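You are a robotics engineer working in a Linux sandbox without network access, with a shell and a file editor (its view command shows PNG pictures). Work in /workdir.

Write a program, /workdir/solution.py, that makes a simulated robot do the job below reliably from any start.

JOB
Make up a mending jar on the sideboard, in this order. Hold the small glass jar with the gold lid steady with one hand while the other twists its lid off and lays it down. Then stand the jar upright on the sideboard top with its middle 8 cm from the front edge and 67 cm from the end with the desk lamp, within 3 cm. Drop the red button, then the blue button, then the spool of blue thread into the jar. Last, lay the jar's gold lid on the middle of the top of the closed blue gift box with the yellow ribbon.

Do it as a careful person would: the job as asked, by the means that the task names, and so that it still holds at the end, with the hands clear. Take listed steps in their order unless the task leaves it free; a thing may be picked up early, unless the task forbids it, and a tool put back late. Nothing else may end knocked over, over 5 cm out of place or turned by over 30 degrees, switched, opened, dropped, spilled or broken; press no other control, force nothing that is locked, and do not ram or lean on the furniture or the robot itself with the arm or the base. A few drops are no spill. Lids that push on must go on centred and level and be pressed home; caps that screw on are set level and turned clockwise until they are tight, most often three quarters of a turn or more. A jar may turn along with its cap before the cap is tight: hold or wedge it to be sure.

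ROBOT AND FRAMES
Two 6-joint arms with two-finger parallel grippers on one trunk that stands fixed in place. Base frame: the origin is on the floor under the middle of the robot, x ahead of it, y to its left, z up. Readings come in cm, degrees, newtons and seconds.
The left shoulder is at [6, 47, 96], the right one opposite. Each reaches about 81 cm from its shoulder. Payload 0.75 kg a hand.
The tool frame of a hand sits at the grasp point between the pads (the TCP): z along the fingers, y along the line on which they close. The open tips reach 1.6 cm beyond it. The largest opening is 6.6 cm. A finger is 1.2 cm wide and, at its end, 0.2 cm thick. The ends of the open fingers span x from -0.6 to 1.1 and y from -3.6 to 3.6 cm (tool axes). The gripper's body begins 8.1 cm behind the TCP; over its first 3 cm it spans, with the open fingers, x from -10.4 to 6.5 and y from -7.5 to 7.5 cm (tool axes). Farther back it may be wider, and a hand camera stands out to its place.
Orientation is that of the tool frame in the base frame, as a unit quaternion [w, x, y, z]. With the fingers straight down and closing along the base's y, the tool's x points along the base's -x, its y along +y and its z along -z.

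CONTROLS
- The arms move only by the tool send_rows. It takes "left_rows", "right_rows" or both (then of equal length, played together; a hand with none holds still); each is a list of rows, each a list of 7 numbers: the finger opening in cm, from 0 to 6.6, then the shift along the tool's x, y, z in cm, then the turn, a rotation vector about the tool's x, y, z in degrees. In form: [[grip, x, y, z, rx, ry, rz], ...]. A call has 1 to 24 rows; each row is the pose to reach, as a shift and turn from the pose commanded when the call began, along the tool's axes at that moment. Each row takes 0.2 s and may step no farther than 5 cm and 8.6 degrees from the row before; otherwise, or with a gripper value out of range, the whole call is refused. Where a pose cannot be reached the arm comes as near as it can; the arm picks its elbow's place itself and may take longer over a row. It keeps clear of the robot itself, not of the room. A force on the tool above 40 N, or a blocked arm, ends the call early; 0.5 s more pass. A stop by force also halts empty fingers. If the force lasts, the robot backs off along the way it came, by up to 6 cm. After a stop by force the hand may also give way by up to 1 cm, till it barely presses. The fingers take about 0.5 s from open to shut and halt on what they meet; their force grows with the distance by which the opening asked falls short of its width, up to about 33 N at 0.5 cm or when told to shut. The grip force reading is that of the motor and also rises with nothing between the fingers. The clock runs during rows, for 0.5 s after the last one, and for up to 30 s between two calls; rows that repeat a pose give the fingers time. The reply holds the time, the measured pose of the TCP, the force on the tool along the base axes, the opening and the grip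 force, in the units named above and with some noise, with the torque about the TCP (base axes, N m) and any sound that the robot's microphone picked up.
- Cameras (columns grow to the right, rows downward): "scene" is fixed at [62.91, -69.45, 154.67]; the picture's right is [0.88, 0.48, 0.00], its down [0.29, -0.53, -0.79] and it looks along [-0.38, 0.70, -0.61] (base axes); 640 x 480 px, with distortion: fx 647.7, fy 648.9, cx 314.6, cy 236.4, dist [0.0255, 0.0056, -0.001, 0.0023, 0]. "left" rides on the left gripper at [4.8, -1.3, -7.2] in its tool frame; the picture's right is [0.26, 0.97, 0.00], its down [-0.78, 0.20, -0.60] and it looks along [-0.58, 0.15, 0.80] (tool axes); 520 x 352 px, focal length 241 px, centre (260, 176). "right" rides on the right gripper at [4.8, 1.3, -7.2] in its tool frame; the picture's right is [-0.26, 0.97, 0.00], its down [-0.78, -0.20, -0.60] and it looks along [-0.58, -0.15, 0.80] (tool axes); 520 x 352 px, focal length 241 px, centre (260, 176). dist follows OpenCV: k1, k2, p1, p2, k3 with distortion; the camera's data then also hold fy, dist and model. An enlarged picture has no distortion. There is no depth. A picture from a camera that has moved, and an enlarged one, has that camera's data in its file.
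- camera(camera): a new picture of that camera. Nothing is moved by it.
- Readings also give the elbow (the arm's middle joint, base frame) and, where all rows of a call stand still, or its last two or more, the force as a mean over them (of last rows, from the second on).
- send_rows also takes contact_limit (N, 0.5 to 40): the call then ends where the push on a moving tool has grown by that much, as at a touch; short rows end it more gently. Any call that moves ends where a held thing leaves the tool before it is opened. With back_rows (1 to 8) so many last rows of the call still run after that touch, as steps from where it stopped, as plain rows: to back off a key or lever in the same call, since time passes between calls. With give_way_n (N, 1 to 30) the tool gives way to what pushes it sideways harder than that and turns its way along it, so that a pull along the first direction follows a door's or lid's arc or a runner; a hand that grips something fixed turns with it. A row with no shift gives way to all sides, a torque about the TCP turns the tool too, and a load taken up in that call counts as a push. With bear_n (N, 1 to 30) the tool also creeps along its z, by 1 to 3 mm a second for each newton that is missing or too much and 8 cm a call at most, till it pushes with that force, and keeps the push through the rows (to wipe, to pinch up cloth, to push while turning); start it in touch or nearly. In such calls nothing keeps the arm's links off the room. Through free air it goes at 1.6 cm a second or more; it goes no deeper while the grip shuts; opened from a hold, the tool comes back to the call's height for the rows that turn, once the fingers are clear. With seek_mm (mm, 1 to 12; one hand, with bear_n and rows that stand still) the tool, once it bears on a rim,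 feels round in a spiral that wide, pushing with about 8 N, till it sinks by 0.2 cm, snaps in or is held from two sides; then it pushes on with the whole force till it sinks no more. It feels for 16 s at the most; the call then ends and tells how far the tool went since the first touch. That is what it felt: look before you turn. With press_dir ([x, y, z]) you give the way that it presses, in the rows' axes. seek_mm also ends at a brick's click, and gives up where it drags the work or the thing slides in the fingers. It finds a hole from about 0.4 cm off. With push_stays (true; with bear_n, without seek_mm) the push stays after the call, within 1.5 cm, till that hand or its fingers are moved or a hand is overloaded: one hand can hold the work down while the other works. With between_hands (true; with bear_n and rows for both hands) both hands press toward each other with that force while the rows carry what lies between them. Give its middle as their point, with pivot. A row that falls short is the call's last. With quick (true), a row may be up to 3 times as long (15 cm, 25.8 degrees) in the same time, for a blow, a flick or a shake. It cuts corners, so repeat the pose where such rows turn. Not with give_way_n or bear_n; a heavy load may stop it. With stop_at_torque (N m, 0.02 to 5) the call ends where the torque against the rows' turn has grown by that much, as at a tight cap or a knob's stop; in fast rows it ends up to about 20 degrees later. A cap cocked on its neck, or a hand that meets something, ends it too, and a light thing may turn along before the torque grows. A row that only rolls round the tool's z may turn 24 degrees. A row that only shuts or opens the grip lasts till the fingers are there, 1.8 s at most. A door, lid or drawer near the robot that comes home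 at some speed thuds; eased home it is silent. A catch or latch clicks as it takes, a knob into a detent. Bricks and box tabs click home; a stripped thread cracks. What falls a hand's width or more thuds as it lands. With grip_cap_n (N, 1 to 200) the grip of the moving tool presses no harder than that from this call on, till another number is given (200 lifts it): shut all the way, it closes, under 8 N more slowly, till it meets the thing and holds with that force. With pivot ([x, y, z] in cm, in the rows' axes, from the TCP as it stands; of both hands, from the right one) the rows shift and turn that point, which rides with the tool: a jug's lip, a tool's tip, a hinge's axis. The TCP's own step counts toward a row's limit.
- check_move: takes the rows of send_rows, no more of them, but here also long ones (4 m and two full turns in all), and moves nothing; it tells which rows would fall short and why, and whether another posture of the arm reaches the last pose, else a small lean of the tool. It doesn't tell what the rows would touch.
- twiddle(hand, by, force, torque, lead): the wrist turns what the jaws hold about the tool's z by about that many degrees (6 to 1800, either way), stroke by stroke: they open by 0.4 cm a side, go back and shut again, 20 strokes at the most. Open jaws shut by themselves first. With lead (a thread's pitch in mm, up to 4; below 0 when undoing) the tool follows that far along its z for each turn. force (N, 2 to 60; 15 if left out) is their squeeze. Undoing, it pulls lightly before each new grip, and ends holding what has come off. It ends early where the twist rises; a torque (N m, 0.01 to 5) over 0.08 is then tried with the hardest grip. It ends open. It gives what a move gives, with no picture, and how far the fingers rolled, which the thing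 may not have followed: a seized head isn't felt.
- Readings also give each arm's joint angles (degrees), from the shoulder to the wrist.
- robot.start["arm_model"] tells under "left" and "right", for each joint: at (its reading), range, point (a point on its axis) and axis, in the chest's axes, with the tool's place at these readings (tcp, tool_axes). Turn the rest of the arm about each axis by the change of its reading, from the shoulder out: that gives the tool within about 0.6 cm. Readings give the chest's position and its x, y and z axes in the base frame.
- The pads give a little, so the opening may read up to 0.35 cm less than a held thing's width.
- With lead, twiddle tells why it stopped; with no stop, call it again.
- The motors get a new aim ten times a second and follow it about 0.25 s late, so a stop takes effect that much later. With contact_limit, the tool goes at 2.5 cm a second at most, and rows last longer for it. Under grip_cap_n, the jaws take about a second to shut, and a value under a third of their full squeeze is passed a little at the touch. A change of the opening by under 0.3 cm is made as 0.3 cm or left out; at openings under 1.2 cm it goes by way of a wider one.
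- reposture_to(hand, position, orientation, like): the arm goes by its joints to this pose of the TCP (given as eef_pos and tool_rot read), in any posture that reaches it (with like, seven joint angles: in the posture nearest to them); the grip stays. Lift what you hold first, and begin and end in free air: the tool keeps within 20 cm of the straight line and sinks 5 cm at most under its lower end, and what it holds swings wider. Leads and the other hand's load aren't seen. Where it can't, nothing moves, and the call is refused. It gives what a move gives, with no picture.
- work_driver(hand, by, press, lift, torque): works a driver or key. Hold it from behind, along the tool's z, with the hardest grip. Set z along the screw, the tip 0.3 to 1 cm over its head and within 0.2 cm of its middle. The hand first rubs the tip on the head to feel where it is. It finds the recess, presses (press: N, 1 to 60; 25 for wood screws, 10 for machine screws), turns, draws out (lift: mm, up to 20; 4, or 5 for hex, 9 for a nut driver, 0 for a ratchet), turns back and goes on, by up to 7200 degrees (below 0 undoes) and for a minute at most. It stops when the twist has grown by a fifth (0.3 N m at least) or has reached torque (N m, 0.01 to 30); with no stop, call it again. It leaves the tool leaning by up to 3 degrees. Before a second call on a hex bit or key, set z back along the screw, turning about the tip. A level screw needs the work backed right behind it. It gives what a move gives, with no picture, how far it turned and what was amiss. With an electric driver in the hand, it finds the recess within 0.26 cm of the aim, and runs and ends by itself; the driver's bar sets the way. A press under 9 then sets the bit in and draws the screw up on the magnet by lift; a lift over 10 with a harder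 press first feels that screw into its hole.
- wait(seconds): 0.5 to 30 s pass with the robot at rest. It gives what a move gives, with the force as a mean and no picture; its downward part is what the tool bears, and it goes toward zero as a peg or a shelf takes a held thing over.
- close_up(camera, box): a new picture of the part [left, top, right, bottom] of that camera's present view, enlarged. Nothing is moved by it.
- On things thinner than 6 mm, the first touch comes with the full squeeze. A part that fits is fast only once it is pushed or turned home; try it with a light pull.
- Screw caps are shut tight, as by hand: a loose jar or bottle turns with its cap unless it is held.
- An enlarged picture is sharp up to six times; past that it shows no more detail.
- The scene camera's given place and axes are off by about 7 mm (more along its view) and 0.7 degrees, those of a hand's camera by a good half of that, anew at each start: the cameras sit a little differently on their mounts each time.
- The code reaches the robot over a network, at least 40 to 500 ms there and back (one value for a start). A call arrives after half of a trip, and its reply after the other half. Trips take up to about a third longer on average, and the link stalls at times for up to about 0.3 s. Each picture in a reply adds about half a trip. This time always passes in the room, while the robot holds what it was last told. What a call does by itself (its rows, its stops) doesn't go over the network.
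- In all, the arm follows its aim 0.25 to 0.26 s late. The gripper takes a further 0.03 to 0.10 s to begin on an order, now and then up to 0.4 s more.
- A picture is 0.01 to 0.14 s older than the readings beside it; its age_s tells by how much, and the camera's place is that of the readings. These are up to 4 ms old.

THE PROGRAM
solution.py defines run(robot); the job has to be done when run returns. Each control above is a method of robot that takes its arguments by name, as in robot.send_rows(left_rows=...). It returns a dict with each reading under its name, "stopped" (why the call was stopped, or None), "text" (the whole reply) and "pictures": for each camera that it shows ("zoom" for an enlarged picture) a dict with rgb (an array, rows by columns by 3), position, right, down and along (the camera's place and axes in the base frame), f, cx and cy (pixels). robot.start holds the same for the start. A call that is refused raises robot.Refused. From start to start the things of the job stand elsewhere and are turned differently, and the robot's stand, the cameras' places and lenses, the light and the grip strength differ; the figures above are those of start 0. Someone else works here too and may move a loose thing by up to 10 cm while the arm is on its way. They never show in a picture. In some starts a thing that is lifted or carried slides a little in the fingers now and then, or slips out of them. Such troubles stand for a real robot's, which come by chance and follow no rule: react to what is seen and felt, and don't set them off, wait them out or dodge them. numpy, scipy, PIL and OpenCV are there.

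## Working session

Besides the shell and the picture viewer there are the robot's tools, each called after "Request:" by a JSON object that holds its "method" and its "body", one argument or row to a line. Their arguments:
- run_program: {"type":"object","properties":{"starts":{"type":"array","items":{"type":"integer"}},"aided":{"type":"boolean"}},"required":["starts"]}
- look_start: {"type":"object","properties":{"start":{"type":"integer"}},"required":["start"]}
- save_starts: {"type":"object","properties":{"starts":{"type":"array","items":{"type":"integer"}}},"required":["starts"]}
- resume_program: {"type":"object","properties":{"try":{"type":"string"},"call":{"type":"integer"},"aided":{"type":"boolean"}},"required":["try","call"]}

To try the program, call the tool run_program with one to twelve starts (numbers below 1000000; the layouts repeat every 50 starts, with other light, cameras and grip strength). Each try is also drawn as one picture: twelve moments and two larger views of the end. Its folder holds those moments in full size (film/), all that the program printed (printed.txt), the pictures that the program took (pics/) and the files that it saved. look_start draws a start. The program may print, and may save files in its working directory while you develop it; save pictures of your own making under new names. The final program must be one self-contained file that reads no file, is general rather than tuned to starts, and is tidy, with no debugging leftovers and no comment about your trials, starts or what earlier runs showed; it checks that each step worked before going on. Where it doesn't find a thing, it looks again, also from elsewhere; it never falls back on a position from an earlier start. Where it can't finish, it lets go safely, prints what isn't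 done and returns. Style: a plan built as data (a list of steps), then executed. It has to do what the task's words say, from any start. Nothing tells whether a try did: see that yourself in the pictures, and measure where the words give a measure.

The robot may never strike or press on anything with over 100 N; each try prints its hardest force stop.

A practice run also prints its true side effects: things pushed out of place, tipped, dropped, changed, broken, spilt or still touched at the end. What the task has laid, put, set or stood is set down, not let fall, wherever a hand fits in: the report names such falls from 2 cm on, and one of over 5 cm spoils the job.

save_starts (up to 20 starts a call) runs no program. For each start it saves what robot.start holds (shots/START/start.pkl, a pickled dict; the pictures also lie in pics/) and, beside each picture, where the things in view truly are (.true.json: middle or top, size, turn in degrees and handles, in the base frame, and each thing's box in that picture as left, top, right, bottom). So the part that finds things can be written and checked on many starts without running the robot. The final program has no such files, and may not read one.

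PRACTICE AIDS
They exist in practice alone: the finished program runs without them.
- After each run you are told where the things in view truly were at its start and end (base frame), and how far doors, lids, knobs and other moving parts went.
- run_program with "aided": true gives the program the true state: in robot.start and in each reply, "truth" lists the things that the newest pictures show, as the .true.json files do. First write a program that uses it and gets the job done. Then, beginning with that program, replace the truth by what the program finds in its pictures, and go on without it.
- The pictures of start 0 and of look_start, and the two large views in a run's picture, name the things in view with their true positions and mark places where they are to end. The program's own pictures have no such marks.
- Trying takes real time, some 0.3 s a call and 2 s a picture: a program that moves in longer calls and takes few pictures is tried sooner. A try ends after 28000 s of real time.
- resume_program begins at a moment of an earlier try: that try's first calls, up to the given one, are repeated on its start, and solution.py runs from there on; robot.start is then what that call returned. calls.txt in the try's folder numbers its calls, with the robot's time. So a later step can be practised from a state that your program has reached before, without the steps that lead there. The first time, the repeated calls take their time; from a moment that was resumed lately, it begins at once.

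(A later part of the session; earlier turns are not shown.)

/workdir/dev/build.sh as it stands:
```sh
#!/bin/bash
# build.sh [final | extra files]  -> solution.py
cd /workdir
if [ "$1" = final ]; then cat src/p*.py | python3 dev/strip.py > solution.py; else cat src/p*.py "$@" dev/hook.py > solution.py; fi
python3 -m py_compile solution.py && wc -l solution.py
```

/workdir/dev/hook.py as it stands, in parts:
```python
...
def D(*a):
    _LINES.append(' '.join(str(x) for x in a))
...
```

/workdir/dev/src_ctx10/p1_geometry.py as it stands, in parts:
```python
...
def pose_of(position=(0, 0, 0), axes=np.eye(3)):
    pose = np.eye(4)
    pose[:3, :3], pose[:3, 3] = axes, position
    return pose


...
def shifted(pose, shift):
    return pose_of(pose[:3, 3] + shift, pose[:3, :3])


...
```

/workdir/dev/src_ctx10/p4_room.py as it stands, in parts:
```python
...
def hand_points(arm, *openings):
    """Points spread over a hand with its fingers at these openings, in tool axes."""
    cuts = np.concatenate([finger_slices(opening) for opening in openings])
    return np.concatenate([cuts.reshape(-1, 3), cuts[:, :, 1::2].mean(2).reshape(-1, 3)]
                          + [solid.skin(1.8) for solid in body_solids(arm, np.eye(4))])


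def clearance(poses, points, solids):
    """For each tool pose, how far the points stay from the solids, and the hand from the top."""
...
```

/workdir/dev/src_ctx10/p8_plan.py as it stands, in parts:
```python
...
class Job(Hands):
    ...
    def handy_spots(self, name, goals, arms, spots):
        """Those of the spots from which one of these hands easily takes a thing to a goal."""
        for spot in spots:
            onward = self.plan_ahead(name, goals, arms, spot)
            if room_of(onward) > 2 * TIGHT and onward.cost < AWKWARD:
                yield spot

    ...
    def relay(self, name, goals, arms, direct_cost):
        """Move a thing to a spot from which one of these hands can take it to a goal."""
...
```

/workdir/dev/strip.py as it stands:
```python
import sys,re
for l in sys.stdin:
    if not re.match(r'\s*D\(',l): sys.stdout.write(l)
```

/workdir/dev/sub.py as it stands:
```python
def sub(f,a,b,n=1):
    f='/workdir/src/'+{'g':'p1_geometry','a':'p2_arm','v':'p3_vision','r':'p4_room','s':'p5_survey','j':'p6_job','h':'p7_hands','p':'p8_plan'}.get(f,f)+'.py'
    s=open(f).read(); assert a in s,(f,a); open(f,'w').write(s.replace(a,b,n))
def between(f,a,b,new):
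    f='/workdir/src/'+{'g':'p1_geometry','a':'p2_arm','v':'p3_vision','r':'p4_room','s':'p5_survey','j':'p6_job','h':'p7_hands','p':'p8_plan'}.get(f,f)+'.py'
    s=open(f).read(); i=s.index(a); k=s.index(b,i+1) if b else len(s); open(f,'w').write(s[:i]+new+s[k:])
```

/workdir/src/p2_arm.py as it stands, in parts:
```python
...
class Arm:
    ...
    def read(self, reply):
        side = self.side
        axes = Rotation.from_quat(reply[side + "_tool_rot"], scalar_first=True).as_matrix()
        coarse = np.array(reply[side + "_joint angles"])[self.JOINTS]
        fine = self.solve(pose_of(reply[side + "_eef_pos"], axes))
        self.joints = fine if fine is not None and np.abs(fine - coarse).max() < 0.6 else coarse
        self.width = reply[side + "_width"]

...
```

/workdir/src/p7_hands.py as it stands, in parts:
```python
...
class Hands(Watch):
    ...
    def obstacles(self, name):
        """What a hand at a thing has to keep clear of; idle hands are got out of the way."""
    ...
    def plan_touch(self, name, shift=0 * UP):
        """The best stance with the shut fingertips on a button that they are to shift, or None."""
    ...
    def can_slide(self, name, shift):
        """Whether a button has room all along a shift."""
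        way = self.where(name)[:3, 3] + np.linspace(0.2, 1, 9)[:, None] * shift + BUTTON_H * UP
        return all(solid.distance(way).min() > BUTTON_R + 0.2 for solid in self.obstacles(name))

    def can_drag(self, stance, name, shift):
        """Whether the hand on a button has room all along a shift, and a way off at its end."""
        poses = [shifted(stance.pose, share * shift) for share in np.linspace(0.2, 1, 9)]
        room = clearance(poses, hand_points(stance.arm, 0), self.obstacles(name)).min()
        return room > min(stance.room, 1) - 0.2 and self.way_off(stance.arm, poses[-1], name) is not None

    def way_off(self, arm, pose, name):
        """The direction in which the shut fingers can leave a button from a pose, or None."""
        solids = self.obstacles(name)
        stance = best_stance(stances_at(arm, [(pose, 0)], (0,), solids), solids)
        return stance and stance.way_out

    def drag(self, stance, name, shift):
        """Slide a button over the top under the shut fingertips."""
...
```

```bash
cd /workdir && cat src/p7_hands.py
```

```text
# ---------------------------------------------------------------- keeping track of things

BUTTONS = ("red button", "blue button")
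SMALL_THINGS = (*BUTTONS, "spool")
SURE, UNSURE = 0.5, 0.25  # shares of an outline that have to be found


def upright(pose):
    return pose[2, 2] > 0.95


def rests(name):
    """The poses in which a thing can come to rest, each with the height of what it rests on."""
    radius, height = CYLINDERS.get(name, (np.inf, 0))
    poses = [(np.eye(4), TOP_Z + level) for level in (0, CASH_H, GIFT_H, BOW_H)]
    if height > radius:
        lying = pose_of((-SHAPES[name].middle[2], 0, radius), about_y(90))
        poses += [(pose_of(axes=about_z(yaw)) @ lying, level)
                  for yaw in range(0, 360, 15) for level in (TOP_Z, TOP_Z + GIFT_H)]
    return poses


def right_way_round(views, jar):
    """The pose of a lying closed jar, end for end if the dark gap under its lid is on the other side."""
    band = np.concatenate([ring(LID_R, COLLAR_Z + rise) for rise in (0.3, 0.45)])

    def light(pose):
        total = 0.0
        for view in views:
            camera = carry(inverse(pose), view.pose[:3, 3])
            facing = band[band[:, :2] @ camera[:2] > 0.6 * LID_R * norm(camera[:2])]
            total += sample(view.smooth[..., 0], view.project(carry(pose, facing))).mean()
        D('   light', round(total, 2))
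        return total

    return min(jar, jar @ pose_of(2 * SHAPES["closed jar"].middle, about_y(180)), key=light)


class Watch(Workplace):
    """Knowing where things are, and finding them again."""

    def holder(self, name):
        return next((arm for arm in self.arms if arm.holds == name), None)

    @property
    def free_arms(self):
        return [arm for arm in self.arms if not arm.holds]

    def where(self, name):
        """The pose of a thing, held or not; one that got lost is looked for first."""
        arm = self.holder(name)
        if arm:
            return arm.pose @ arm.held_at
        if name in self.astray:
            self.hunt(name)
        return self.things[name]

    def refit(self, views, name, pose):
        """A thing's pose fitted to its outline from a pose close by, and how well it fits."""
        rise = 0.4 if self.holder(name) else 0.2 * (pose[2, 3] > TOP_Z + BOW_H - 1)
        swing = 10 * (name == "gift box" or not upright(pose))
        return fit(views, SHAPES[name], pose, (0.6, 0.6, rise, 0, 0, swing), 0.7, self.hiders(name))

    def spot(self, view, name):
        """A thing's pose in a picture, at its known place or wherever it has been moved nearby."""
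        known = self.where(name)
        pose, support = self.refit([view], name, known)
        if support < SURE and not self.holder(name):
            place, score = search([view], SHAPES[name], known[:3, 3], 13, self.hiders(name), known[:3, :3])
            if score > 0.55:
                found = self.refit([view], name, pose_of(place, known[:3, :3]))
                pose, support = found if found[1] > max(support, UNSURE) + 0.1 else (pose, support)
        return pose, support

    def observe(self, view, name):
        """The pose of a thing that has to show in this picture."""
        holder, (pose, support) = self.holder(name), self.spot(view, name)
        D('spot', name, pose[:3, 3], pose[:3, 3] - self.where(name)[:3, 3], round(support, 2), TRUTH(name))
        in_sight = sample(view.clear(), silhouette(view, SHAPES[name].parts, pose)[1]).mean()
        if support < UNSURE * np.clip(1.4 * in_sight, 0.5, 1):
            if not holder:
                self.lose(name, pose[:3, 3])
            raise Trouble(f"the {name} is not where it was")
        if not holder:
            self.things[name] = pose
        elif gap(pose, self.where(name))[0] > 1.2:
            holder.held_at = inverse(holder.pose) @ pose
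        return pose

    def notice_moves(self, *views):
        """Take in which things these pictures, or the scene camera, show at new places; returns them."""
        views, moves = (*views, self.look(self.scene)), []
        for name in [name for name in self.things if name in SHAPES and name != "cash box"]:
            pose, support = max((self.spot(view, name) for view in views), key=lambda each: each[1])
            if support > SURE and gap(pose, self.things[name])[0] > 1.3:
                D('MOVED', name, pose[:3, 3], self.things[name][:3, 3], TRUTH(name))
                self.things[name] = pose
                moves.append(name)
        return moves

    def check_grasp(self, view):
        """See how the held thing sits in the fingers; it may have slid or tipped."""
        arm, shape = view.owner, SHAPES[view.owner.holds]
        leeway = (0.5, 0.1, 0.4, 2, 8, 2) if shape.height > 1 else (0.5, 0.1, 0.4, 0, 0, 0)
        sinking = np.arange(0.7, 0.55 * shape.height, 0.7)[:, None] * view.tool[2, :3] * [-1, 0, -1]
        slides = [(0, 0, 0), (0.6, 0, 0), (-0.6, 0, 0), (0, 0, -0.5), *sinking]
        pose, support = fit([view], shape, view.tool @ arm.held_at, leeway, 0.2, frame=view.tool)
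        for slid in slides:
            found = fit([view], shape, view.tool @ shifted(arm.held_at, slid), leeway, 0.7, frame=view.tool)
            pose, support = found if found[1] > support + 0.08 else (pose, support)
            if support > SURE:
                break
        D('grasp', arm.holds, (inverse(view.tool) @ pose)[:3, 3] - arm.held_at[:3, 3], gap(pose, view.tool @ arm.held_at)[1].round(1), round(support, 2), pose[:3, 3], TRUTH(arm.holds))
        if support > UNSURE:
            arm.held_at = inverse(view.tool) @ pose

    def clings(self, view, name):
        """Whether a thing that was just let go shows at the fingers rather than where it was put."""
        shape, put, held = SHAPES[name], self.things[name], view.tool @ view.owner.held_at
        stayed, came = (fit([view], shape, guess, (0.6, 0.6, 0.4, 0, 0, 0), 0.8) for guess in (put, held))
        pose, support = came if came[1] > stayed[1] + 0.1 else stayed
        D('clings', name, round(stayed[1], 2), round(came[1], 2), gap(pose, put)[0].round(2), gap(pose, held)[0].round(2))
        return support > SURE and gap(pose, held)[0] < gap(pose, put)[0]

    def glances(self, place):
        """Pictures of a place from one side after another, by the free hands."""
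        for arm in sorted(self.free_arms, key=lambda arm: norm(place - arm.shoulder)):
            arm.grip = OPEN
            if not arm.other.holds:
                self.park(arm.other)
            for swing, lean, roll in ((0, 0, 0), (35, 20, 0), (-40, 10, 60)):
                with suppress(Trouble):
                    yield self.view_of(arm, place, arm.sign * swing, lean, arm.sign * roll, TOP_Z + 26)

    def hunt(self, name):
        """Find a thing that has fallen or been moved, whichever way up it is."""
        last = np.r_[self.astray[name][:2], TOP_Z]
        for arm in self.free_arms:
            self.park(arm)
        overview = self.look(self.scene)
        for aside in (0, -22, 22):
            place, views = last + (0, aside, 0), [overview]
            glances = self.glances(place)
            while more := list(islice(glances, 3)):
                views += more
                pose = self.recognise(views, name, place)
                if pose is not None:
                    self.things[name] = pose
                    del self.astray[name]
                    self.notice_moves(*views[1:])
                    box, support = self.refit(views, "gift box", self.things["gift box"])
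                    if support > SURE:  # a fall may have jolted it
                        self.things["gift box"] = box
                    return
        raise Trouble(f"the {name} is nowhere to be seen")

    def recognise(self, views, name, middle):
        """The pose of a thing at rest near a place, on the top or on another thing; None if none shows."""
        shape, hiders, solids = SHAPES[name], self.hiders(name), self.standing()
        if shape.colour == "goldish" and "gift box" in self.things:
            hiders.append(carry(self.things["gift box"], block(*BOW)))
        guesses = []
        for rest, level in rests(name):
            axes, foot = rest[:3, :3], rest[:3, 3]
            place, score = search(views, shape, np.r_[middle[:2], level] + foot, 24, hiders, axes)
            under = np.r_[(place + axes[:, 2] * shape.height / 2)[:2], level]
            if level == TOP_Z or abs(min(solid.distance(under) for solid in solids)) < 1:
                guesses.append((score, pose_of(place, axes)))

        def rated(pose):
            return [trace(view, shape, pose, 0.1, hiders).support(pose) for view in views], pose

        likely = sorted(guesses, key=lambda each: -each[0])[:6]
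        supports, pose = max((rated(self.refit(views, name, guess)[0]) for _, guess in likely),
                             key=lambda each: sum(each[0]))
        D('  level', name, pose[:3, 3], pose[:3, 2], np.array(supports))
        centre = pose_of(carry(pose, shape.middle))
        leaning = rated(fit(views, shape, pose, (1, 1, 1, 25, 25, 25), 1.0, hiders, centre)[0])
        D('  leaning', name, leaning[1][:3, 3], leaning[1][:3, 2], np.array(leaning[0]))
        if sum(leaning[0]) > sum(supports) + 0.3:
            supports, pose = leaning
        if name == "closed jar" and not upright(pose):
            pose = right_way_round(views, pose)
        D('recognise', name, pose[:3, 3], pose[:3, 2], np.array(supports), TRUTH(name))
        expected = upright(pose) and norm(pose[:3, 3] - self.astray[name]) < 1.5
        return pose if max(supports) > SURE and (expected or sum(supports) > 0.9) else None


# ---------------------------------------------------------------- handling things

@dataclass
class Grip:
    """How a thing is taken: between which heights over its foot, and how the hand may stand."""
    low: float
    high: float
    width: float
    openings: tuple
    leans: tuple = tuple(range(-56, 57, 4))

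    def poses(self, thing, lean, step):
        """Tool poses all round a thing, `step` degrees apart, with the pads' middle on its axis."""
        axes = pointing(0, lean)
        pad = PAD @ axes.T
        lowest = pad[:, 2].min()
        x, y, _ = pad[pad[:, 2] < lowest + self.high - self.low].mean(0)
        tool = pose_of((-x, -y, self.low - lowest), axes)
        return [spun(thing, heading) @ tool for heading in range(0, 360, step)]


PAD = np.array([(TIP_X + side * (TIP_HALF + 0.28 * depth), 0, TIP_Z - depth)
                for depth in np.linspace(0, 2.2, 23) for side in np.linspace(-1, 1, 9)])
BUTTON_GRIP = Grip(0.0, BUTTON_H, 2 * BUTTON_R, (4.4, 3.6))
GRIPS = {"red button": BUTTON_GRIP, "blue button": BUTTON_GRIP,
         "spool": Grip(2.9, SPOOL_H, 2 * SPOOL_R, (4.4, 3.6)),
         "lid": Grip(0.3, LID_H, 2 * LID_R, (OPEN, 6.0)),
         "jar": Grip(2.8, 4.2, 2 * JAR_R, (OPEN,)),
         "closed jar": Grip(2.8, 4.2, 2 * JAR_R, (OPEN,))}
STEADYING_GRIP = Grip(1.6, 4.2, 2 * JAR_R, (OPEN,), leans=(-85,))
ENOUGH_ROOM, TIGHT, LEAST_ROOM = 1.6, 0.4, 0.1
AWKWARD = 1.4  # a cost above which an easier way is looked for
FAR_LOOK, NEAR_LOOK = 7.0, 2.5


@dataclass
class Stance:
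    """A pose of a hand at a thing, and the direction in which the hand comes and goes."""
    arm: Arm
    pose: np.ndarray
    openings: tuple  # of the fingers, open and on the thing
    room: float = 0.0
    cost: float = 0.0
    way_out: np.ndarray = None

    @property
    def merit(self):
        return min(self.room, ENOUGH_ROOM) - 2 * max(TIGHT - self.room, 0) - self.cost

    def out(self, distance):
        return shifted(self.pose, distance * self.way_out)


def room_of(stance):
    return stance.room if stance else -np.inf


def stances_at(arm, options, openings, solids, near=None, least_room=LEAST_ROOM):
    """Those of the (pose, cost) options that the hand reaches and has room at."""
    tips = finger_slices(openings[0])[:, 0].reshape(-1, 3)
    options = [(pose, cost + arm.strain(pose, near)) for pose, cost in options]
    options = [(pose, cost) for pose, cost in options
               if cost < np.inf and carry(pose, tips)[:, 2].min() > TOP_Z - 0.3]
    rooms = clearance([pose for pose, _ in options], hand_points(arm, *openings), solids) if options else []
    return [Stance(arm, pose, openings, room, cost)
            for (pose, cost), room in zip(options, rooms) if room > least_room]


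def best_stance(stances, solids):
    """The best of these stances, given its best way out; None if none has a free one."""
    best = None
    for stance in sorted(stances, key=lambda each: -each.merit)[:150]:
        if best and best.merit >= stance.merit:
            break
        points, back = hand_points(stance.arm, stance.openings[0]), -stance.pose[:3, 2]
        ways = [(0, back), (0.05, UP), (0.02, back + UP), (0.15, back * [2.5, 2.5, 1])]
        sideways = back[2] < 0.3  # such a hand has another one over it when it lets go
        for cost, way in ways[:1] if sideways and stance.arm.holds else ways:
            option = replace(stance, way_out=way / norm(way), cost=stance.cost + cost)
            poses = [option.out(distance) for distance in (0.7, 1.5, 2.5, 4, 5.5, FAR_LOOK)]
            option.room = min(stance.room, clearance(poses, points, solids).min())
            if (option.room > LEAST_ROOM and (best is None or option.merit > best.merit)
                    and stance.arm.strain(poses[-1]) < np.inf):
                best = option
    return best


def levelled(arm, goal):
    """The tool pose that has the held thing upright at a goal, turned as it is now."""
    axes = (arm.pose @ arm.held_at)[:3, :3]
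    return pose_of(goal[:3, 3], turn(np.degrees(np.cross(axes[:, 2], UP))) @ axes) @ inverse(arm.held_at)


class Hands(Watch):
    """Picking things up and putting them down. Goals are (pose of the thing, cost) pairs."""

    slack = 0.0  # how closely a hand may brush past things where nothing else gets at one

    def obstacles(self, name):
        """What a hand at a thing has to keep clear of; idle hands are got out of the way."""
        solids = [replace(solid, low=np.add(solid.low, self.slack), high=np.add(solid.high, -self.slack))
                  for solid in self.standing(but=name)]
        for arm in self.arms:
            if arm.holds not in (None, name):
                solids += hand_solids(arm) + load_solids(arm, arm.pose)
        return solids

    def plan_grasp(self, name, goals, arms, start=None, grip=None, foreseen=()):
        """The best stance from which to take a thing and bring it to one of the goals, or None."""
        start, grip = self.where(name) if start is None else start, grip or GRIPS[name]
        there, giver = [*self.obstacles(name), *foreseen], self.holder(name)
        here = there + (hand_solids(giver) if giver else [])
        stances = []
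        for arm, lean in product(arms, grip.leans):
            options = [(pose, cost) for goal, cost in goals for pose in grip.poses(goal, lean, 20)]
            ends = stances_at(arm, options, grip.openings[-1:], there)
            if ends:
                end = max(ends, key=lambda each: each.merit)
                onward = ENOUGH_ROOM - end.merit + 0.004 * abs(lean)
                for narrower, opening in enumerate(grip.openings):
                    options = [(pose, onward + 0.2 * narrower) for pose in grip.poses(start, lean, 5)]
                    stances += stances_at(arm, options, (opening, grip.width), here, arm.posture(end.pose))
        return best_stance(stances, here)

    def plan_release(self, arm, goals, opening):
        """The best stance that has the held thing at one of the goals, or None."""
        solids, tool = self.obstacles(arm.holds), inverse(arm.held_at)
        options = [(spun(goal, yaw) @ tool, cost) for goal, cost in goals for yaw in range(0, 360, 10)]
        return best_stance(stances_at(arm, options, (opening,), solids, arm.true_joints), solids)

    def free_spots(self, name, keep_off, spacing=1.0):
        """Goals on the bare top with room for a thing, away from a point, the best first."""
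        places = self.places[::4, ::4].reshape(-1, 3)
        room = cv2.distanceTransform((self.bare > 0.5).astype(np.uint8), cv2.DIST_L2, 5) * MAP_STEP
        room = np.minimum(room[::4, ::4].ravel(), np.minimum(places[:, 0], TOP_DEPTH - places[:, 0]) - 1.5)
        places = carry(self.things["corner"], places)
        for solid in self.standing(but=name):
            room = np.minimum(room, solid.distance(places + 0.2 * UP))
        room = np.minimum(room, norm((places - keep_off)[:, :2]) - JAR_R - 2) - CYLINDERS[name][0]
        costs = 0.3 * np.maximum(3 - room, 0) + 0.02 * norm(places - self.where(name)[:3, 3])
        free, spots = room > 0.8, []
        for k in np.argsort(costs):
            if free[k]:
                spots.append((pose_of(places[k]), costs[k]))
                free &= norm(places - places[k]) > spacing
        return spots

    def plan_touch(self, name, shift=0 * UP):
        """The best stance with the shut fingertips on a button that they are to shift, or None."""
        behind = -0.4 * shift / max(norm(shift), 1)  # the tips may slip
        solids, top = self.obstacles(name), self.where(name)[:3, 3] + BUTTON_H * UP + behind
        tips, chance = finger_slices(0)[:, 0].reshape(-1, 3), np.random.default_rng(0)

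        def onto_button(pose):
            corners = carry(pose, tips)
            lowest = corners[corners[:, 2] < corners[:, 2].min() + 0.1]
            return shifted(pose, top - lowest.mean(0))

        poses = [pose_of(top, pointing(*posture))
                 for posture in product(range(0, 360, 12), range(5, 60, 10), range(0, 360, 20))]
        for spread in (1, 0.6, 0.3, 0.3, 0):
            poses, stances = [onto_button(pose) for pose in poses], []
            for arm in self.free_arms:
                options = [(pose, 0.3 * arm.strain(shifted(pose, shift))) for pose in poses]
                stances += stances_at(arm, options, (0,), solids, least_room=-3)
            poses = [moved(stance.pose, spread * change * np.array([0.4, 0.4, 0, 7, 7, 7]))
                     for stance in sorted(stances, key=lambda each: -each.merit)[:20]
                     for change in [0, *chance.normal(size=(24, 6))]]
        return best_stance(stances, solids)

    def can_slide(self, name, shift):
        """Whether a button has room all along a shift."""
        way = self.where(name)[:3, 3] + np.linspace(0.2, 1, 9)[:, None] * shift + BUTTON_H * UP
        return all(solid.distance(way).min() > BUTTON_R + 0.2 for solid in self.obstacles(name))

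    def can_drag(self, stance, name, shift):
        """Whether the hand on a button has room all along a shift, and a way off at its end."""
        poses = [shifted(stance.pose, share * shift) for share in np.linspace(0.2, 1, 9)]
        room = clearance(poses, hand_points(stance.arm, 0), self.obstacles(name)).min()
        return room > min(stance.room, 1) - 0.2 and self.way_off(stance.arm, poses[-1], name) is not None

    def way_off(self, arm, pose, name):
        """The direction in which the shut fingers can leave a button from a pose, or None."""
        solids = self.obstacles(name)
        stance = best_stance(stances_at(arm, [(pose, 0)], (0,), solids), solids)
        return stance and stance.way_out

    def drag(self, stance, name, shift):
        """Slide a button over the top under the shut fingertips."""
        arm, seen = stance.arm, self.close_in(stance, name)
        arm.touch_down(stance.pose)
        arm.wipe(shift)
        self.things[name] = shifted(seen, (arm.pose - stance.pose)[:3, 3] * [1, 1, 0])
        way_out = self.way_off(arm, arm.pose, name)
        arm.holds, arm.held_at = name, inverse(arm.pose) @ self.things[name]  # it may cling to the tips
        self.let_go(arm, 0, stance.way_out if way_out is None else way_out)
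        self.observe(self.look(arm), name)

    def close_in(self, stance, name):
        """Bring the hand close to a thing, moving the stance to where its camera sees the thing."""
        arm, planned = stance.arm, self.where(name)
        if not arm.other.holds:
            self.park(arm.other)
        arm.grip = stance.openings[0]
        self.travel(arm, stance.out(FAR_LOOK))
        seen = planned
        for distance in (FAR_LOOK, NEAR_LOOK):
            arm.settle(stance.out(distance), within=0.12 * distance)
            view = self.look(arm)
            try:
                before, seen = seen, self.observe(view, name)
                if gap(seen, planned)[0] > 1.5:
                    raise Trouble(f"the {name} has been moved")
                if distance == FAR_LOOK and (moves := self.notice_moves(view)):
                    raise Trouble(f"the {moves[0]} has been moved")
            except Trouble:
                arm.move(stance.out(FAR_LOOK))
                raise
            stance.pose = seen @ inverse(before) @ stance.pose
        return seen

    def pick(self, stance, name):
        """Take a thing from where it stands, or from the other hand; returns the hand that has it."""
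        if stance is None:
            self.slack = min(self.slack + 0.25, 0.5)
            raise Trouble(f"no hand can get at the {name}")
        D('pick', name, stance and (stance.arm.side, stance.pose[:3, 3], np.degrees(np.arccos(-stance.pose[2, 2])).round(), stance.openings[0], round(stance.room, 1), round(stance.cost, 2), stance.way_out))
        arm, giver, seen = stance.arm, self.holder(name), self.close_in(stance, name)
        if name in BUTTONS:
            arm.touch_down(stance.pose)
        else:
            arm.settle(stance.pose, 0.7)
        held_at = inverse(arm.pose) @ seen
        held_at[1, 3] = 0
        width = arm.set_grip(0)
        D('width', width, arm.pose[:3, 3] - stance.pose[:3, 3])
        if not -0.6 < width - stance.openings[-1] < 0.3:
            self.let_go(arm, stance.openings[0], stance.way_out)
            raise Trouble(f"the fingers have missed the {name}")
        self.things.pop(name, None)
        arm.holds, arm.held_at, arm.held_width, self.slack = name, held_at, width, 0.0
        if giver:
            self.let_go(giver, OPEN, -giver.pose[:3, 2])
            self.park(giver)
        else:
            self.lift(arm, stance.pose)
        self.check_grasp(self.look(arm))
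        return arm

    def let_go(self, arm, opening, way_out):
        """Open the fingers and draw the hand away, twisting it free of a thing that clings."""
        name, arm.holds = arm.holds, None
        arm.set_grip(opening)
        start = arm.pose
        for twist in (12, 24, 24, 24):
            arm.move(shifted(start, 2 * way_out), 0.7)
            if name not in self.things or not self.clings(self.look(arm), name):
                break
            for angle in (0, twist, -twist, 0):
                arm.move(moved(start, (0, 0, 0, 0, 0, angle), self.things[name]), 0.7)
        arm.move(arm.drawn_in(shifted(start, FAR_LOOK * way_out), 58))

    def hover(self, arm, goals, opening, height):
        """Bring the held thing over the best of the goals; returns the stance and that goal's pose."""
        stance = self.plan_release(arm, goals, opening)
        D('release', arm.holds, stance and (stance.pose[:3, 3], round(stance.room, 1), round(stance.cost, 2), stance.way_out))
        if stance is None:
            raise Trouble(f"the {arm.side} hand cannot bring the {arm.holds} where it has to go")
        if not arm.other.holds:
            self.park(arm.other)
        self.travel(arm, shifted(stance.pose, height * UP))
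        arm.settle(shifted(stance.pose, height * UP), within=0.4)
        return stance, stance.pose @ arm.held_at

    def set_down(self, arm, goals):
        """Set the held thing down at the best of the goals."""
        name = arm.holds
        opening = min(GRIPS[name].width + 1.2, OPEN)
        stance, goal = self.hover(arm, goals, opening, 2.0)
        view = self.look(arm)
        self.check_grasp(view)
        if moves := self.notice_moves(view):
            raise Trouble(f"the {moves[0]} has been moved")
        arm.touch_down(levelled(arm, goal))
        self.things[name] = pose_of(np.r_[self.where(name)[:2, 3], goal[2, 3]])
        self.let_go(arm, opening, stance.way_out)
        self.observe(self.look(arm), name)
```

```bash
cd /workdir && cat dev/u25.py; cat dev/sub.py; cat dev/r.py; ls runs | tail -20; time python3 dev/u25.py 053_start38 127 2>&1 | tail -50
```

```text
exec(open('/workdir/dev/off.py').read())
job=job_at(sys.argv[1],int(sys.argv[2]));name='red button';self=job
D=lambda *a:None
goals=job.over_jar(name,job.where('jar'))
print({k:v[:3,3] for k,v in job.things.items()})
t=time.time();stance,start=job.plan_touch(name),job.where(name)[:3,3];print('plan_touch',time.time()-t,stance.room)
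spots=[spot for spot,_ in self.free_spots(name,self.jar_spot,2)]
shifts=sorted((spot[:3,3]-start for spot in spots),key=norm)[:60]
shifts=[s for s in shifts if self.can_slide(name,s)]
for s in shifts:
    t=time.time()
    own=[sh for sh in (1,.7,.45,.25) if self.can_drag(stance,name,sh*s)]
    onward=self.plan_ahead(name,goals,self.free_arms,pose_of(start+s))
    line=f'{s} own {own[:1]} onward {room_of(onward):.1f} {onward.cost if onward else 0:.2f}'
    if room_of(onward)>0.8 and onward.cost<1.8:
        tch=self.plan_touch(name,s)
        line+=f' touch {room_of(tch):.1f} '+str([sh for sh in (1,.7,.45,.25) if tch and self.can_drag(tch,name,sh*s)][:1])
    print(line,round(time.time()-t,1))
def sub(f,a,b,n=1):
    f='/workdir/src/'+{'g':'p1_geometry','a':'p2_arm','v':'p3_vision','r':'p4_room','s':'p5_survey','j':'p6_job','h':'p7_hands','p':'p8_plan'}.get(f,f)+'.py'
    s=open(f).read(); assert a in s,(f,a); open(f,'w').write(s.replace(a,b,n))
def between(f,a,b,new):
    f='/workdir/src/'+{'g':'p1_geometry','a':'p2_arm','v':'p3_vision','r':'p4_room','s':'p5_survey','j':'p6_job','h':'p7_hands','p':'p8_plan'}.get(f,f)+'.py'
    s=open(f).read(); i=s.index(a); k=s.index(b,i+1) if b else len(s); open(f,'w').write(s[:i]+new+s[k:])
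# summary of runs: r.py NNN
import sys,glob,pickle,re,numpy as np
for d in sorted(glob.glob(f'/workdir/runs/{sys.argv[1]}_start*'),key=lambda d:int(d.split('start')[1])):
    L=open(d+'/dbg.txt').read().split('\n');step=''
    out=[]
    for l in L:
        if l.startswith('=='): step=l[3:18]
        if l.startswith(('TROUBLE','STOP','Traceback','MOVED','dragged','INJECT','recognise')): out.append(f'[{step}] '+l[:130])
    rooms=[(m[1][:4],m[2],float(m[3]),m[4]) for l in L if (m:=re.match(r"pick (.*) \('(.).*\d, np.float\d+\((.*?)\), np.float\d+\((.*)\), array",l))]
    weak=[f'{m[1]}:{m[2]}' for l in L if (m:=re.match(r"(?:spot|grasp) (.*?) \[.*\] (?:[\d.]+ )?(0\.[0-3]\d*) \[",l))]
    print(d.split('/')[-1],L[-2],' '.join(f'{a}:{b}{c}' for a,b,c,e in rooms),'| weak',*weak);[print('   ',o) for o in out[:int(sys.argv[2]) if len(sys.argv)>2 else 6]]
051_start114
051_start264
051_start314
051_start463
052_start114
052_start264
052_start314
052_start463
052_start513
052_start514
053_start30
053_start31
053_start32
053_start33
053_start34
053_start35
053_start36
053_start37
053_start38
053_start39
[ 4.95 -1.17  0.  ] own [] onward 0.7 0.63 1.0
[-2.05  4.83  0.  ] own [0.25] onward -inf 0.00 1.4
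[4.95 1.83 0.  ] own [] onward 1.3 1.14 touch -inf [] 4.5
[ 1.95 -5.17  0.  ] own [] onward -inf 0.00 1.1
[-2.05 -5.17  0.  ] own [0.25] onward -inf 0.00 1.4
[ 3.95 -4.17  0.  ] own [] onward 0.4 0.76 1.0
[0.95 5.83 0.  ] own [1] onward 0.3 1.98 1.5
[3.95 4.83 0.  ] own [] onward 1.1 1.27 touch 0.3 [0.25] 2.8
[-5.05 -4.17  0.  ] own [] onward -inf 0.00 1.5
[ 5.95 -3.17  0.  ] own [] onward 1.2 0.65 touch -inf [] 3.2
[-1.05  6.83  0.  ] own [0.7] onward 0.4 2.13 1.9
[ 6.95 -0.17  0.  ] own [] onward 1.7 0.57 touch -inf [] 3.7
[5.95 3.83 0.  ] own [] onward 1.3 0.61 touch -inf [] 4.8
[2.95 6.83 0.  ] own [] onward 0.8 1.56 touch 0.8 [] 3.4
[7.95 1.83 0.  ] own [] onward 1.7 0.53 touch -inf [] 3.8
[ 7.95 -2.17  0.  ] own [] onward 1.7 0.69 touch -inf [] 3.3
[ 6.95 -5.17  0.  ] own [] onward 0.5 1.29 0.5
[0.95 8.83 0.  ] own [0.7] onward 1.6 1.74 touch 0.8 [0.25] 4.1
[5.95 6.83 0.  ] own [] onward 1.3 0.48 touch -inf [] 4.2
[-8.05 -4.17  0.  ] own [] onward 0.4 1.53 2.2
[7.95 4.83 0.  ] own [] onward 1.7 0.38 touch -inf [] 4.0
[3.95 8.83 0.  ] own [] onward 1.0 0.77 touch 0.6 [] 2.9
[-1.05  9.83  0.  ] own [0.45] onward 0.7 1.65 1.9
[ 9.95 -0.17  0.  ] own [] onward 1.8 0.89 touch -inf [] 3.1
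[9.95 2.83 0.  ] own [] onward 1.9 0.79 touch -inf [] 3.5
[ 9.95 -3.17  0.  ] own [] onward 1.8 1.08 touch -inf [] 3.1
[ 1.95 10.83  0.  ] own [0.7] onward 1.2 0.72 touch 0.8 [] 4.1
[7.95 7.83 0.  ] own [] onward 1.6 0.23 touch -inf [] 4.4
[-10.05  -5.17   0.  ] own [] onward 0.3 0.99 2.6
[5.95 9.83 0.  ] own [] onward 1.3 0.37 touch 0.4 [] 2.8
[9.95 5.83 0.  ] own [] onward 1.9 0.67 touch -inf [] 4.0
[10.95 -5.17  0.  ] own [] onward 0.3 1.98 0.6
[ 3.95 11.83  0.  ] own [0.25] onward 1.6 0.69 touch 0.8 [] 3.8
[ 0.95 12.83  0.  ] own [0.45] onward 1.5 0.71 touch 0.8 [0.25] 4.4
[-10.05  -8.17   0.  ] own [] onward 1.0 0.93 touch 1.5 [] 4.2
[8.95 9.83 0.  ] own [] onward 1.6 0.27 touch -inf [] 3.9
[10.95  7.83  0.  ] own [] onward 2.2 0.82 touch -inf [] 4.5
[ 6.95 11.83  0.  ] own [] onward 1.7 0.18 touch 0.4 [] 3.8
[-2.05 13.83  0.  ] own [0.25] onward 1.6 0.88 touch 0.8 [] 6.4
[-12.05  -7.17   0.  ] own [] onward 0.3 0.73 3.9
[ 2.95 13.83  0.  ] own [0.7] onward 2.0 0.56 touch 0.8 [] 4.8
[-0.05 14.83  0.  ] own [0.45] onward 1.7 0.52 touch 0.8 [1] 3.9
[ 5.95 13.83  0.  ] own [] onward 1.7 0.12 touch 0.4 [] 2.6
[10.95 10.83  0.  ] own [] onward 1.9 0.78 touch -inf [] 4.2
[ 8.95 12.83  0.  ] own [] onward 1.6 0.25 touch -inf [] 4.1
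[-12.05 -10.17   0.  ] own [] onward 1.5 0.55 touch 1.5 [] 4.4
[ 1.95 15.83  0.  ] own [0.45] onward 1.4 0.10 touch 0.8 [] 4.9
[ 4.95 15.83  0.  ] own [0.45] onward 1.7 0.11 touch 0.6 [] 4.0
[ 7.95 14.83  0.  ] own [] onward 1.7 0.17 touch 0.4 [] 2.6
[-1.05 16.83  0.  ] own [0.25] onward 1.6 0.38 touch 0.8 [] 5.6
real	2m51.015s
user	2m47.320s
sys	0m2.519s
```

```bash
cd /workdir && rm -f dev/red.pkl && cp -r src dev/src_ctx11 && python3 - <<'E'
exec(open('dev/sub.py').read())
between('p','        shifts = sorted((shift for shift in shifts if self.can_slide','    def relay(','''        shifts = sorted((shift for shift in shifts if self.can_slide(name, shift)),
                        key=lambda shift: -self.share_dragged(stance, name, shift))[:35]
        spots = self.handy_spots(name, goals, self.free_arms, (pose_of(start + shift) for shift in shifts))
        for spot in islice(spots, 8):
            shift = spot[:3, 3] - start
            touches = filter(None, (self.plan_touch(name, shift), stance))
            share, touch = max(((self.share_dragged(touch, name, shift), touch) for touch in touches),
                               key=lambda each: each[0])
            if share:
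                D('drag', share, shift)
                self.drag(touch, name, share * shift)
                return True
        return False

''')
between('h','    def can_drag(','    def way_off(','''    def share_dragged(self, stance, name, shift):
        """For how much of a shift the hand on a button has room, and a way off at the end."""
        points, solids = hand_points(stance.arm, 0), self.obstacles(name)
        for share in (1, 0.7, 0.45, 0.25):
            poses = [shifted(stance.pose, part * share * shift) for part in np.linspace(0.2, 1, 9)]
            if (clearance(poses, points, solids).min() > min(stance.room, 1) - 0.2
                    and self.way_off(stance.arm, poses[-1], name) is not None):
                return share
        return 0

''')
E
grep -n "can_drag\|product" src/*.py | head; dev/build.sh
```

```text
src/p1_geometry.py:12:from itertools import chain, islice, product, takewhile
src/p6_job.py:54:        detours = product((0, 6, 12), (0, 9, 18), (0, 1.5, 3, 5, 8, 12, 17, 23, 30), (0, 20))
src/p7_hands.py:304:        for arm, lean in product(arms, grip.leans):
src/p7_hands.py:350:                 for posture in product(range(0, 360, 12), range(5, 60, 10), range(0, 360, 20))]
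src/p8_plan.py:309:                    beside_bow = [(box @ pose_of((x, y, GIFT_H)), 3) for x, y in product((-4, 4), repeat=2)]
2099 solution.py
```

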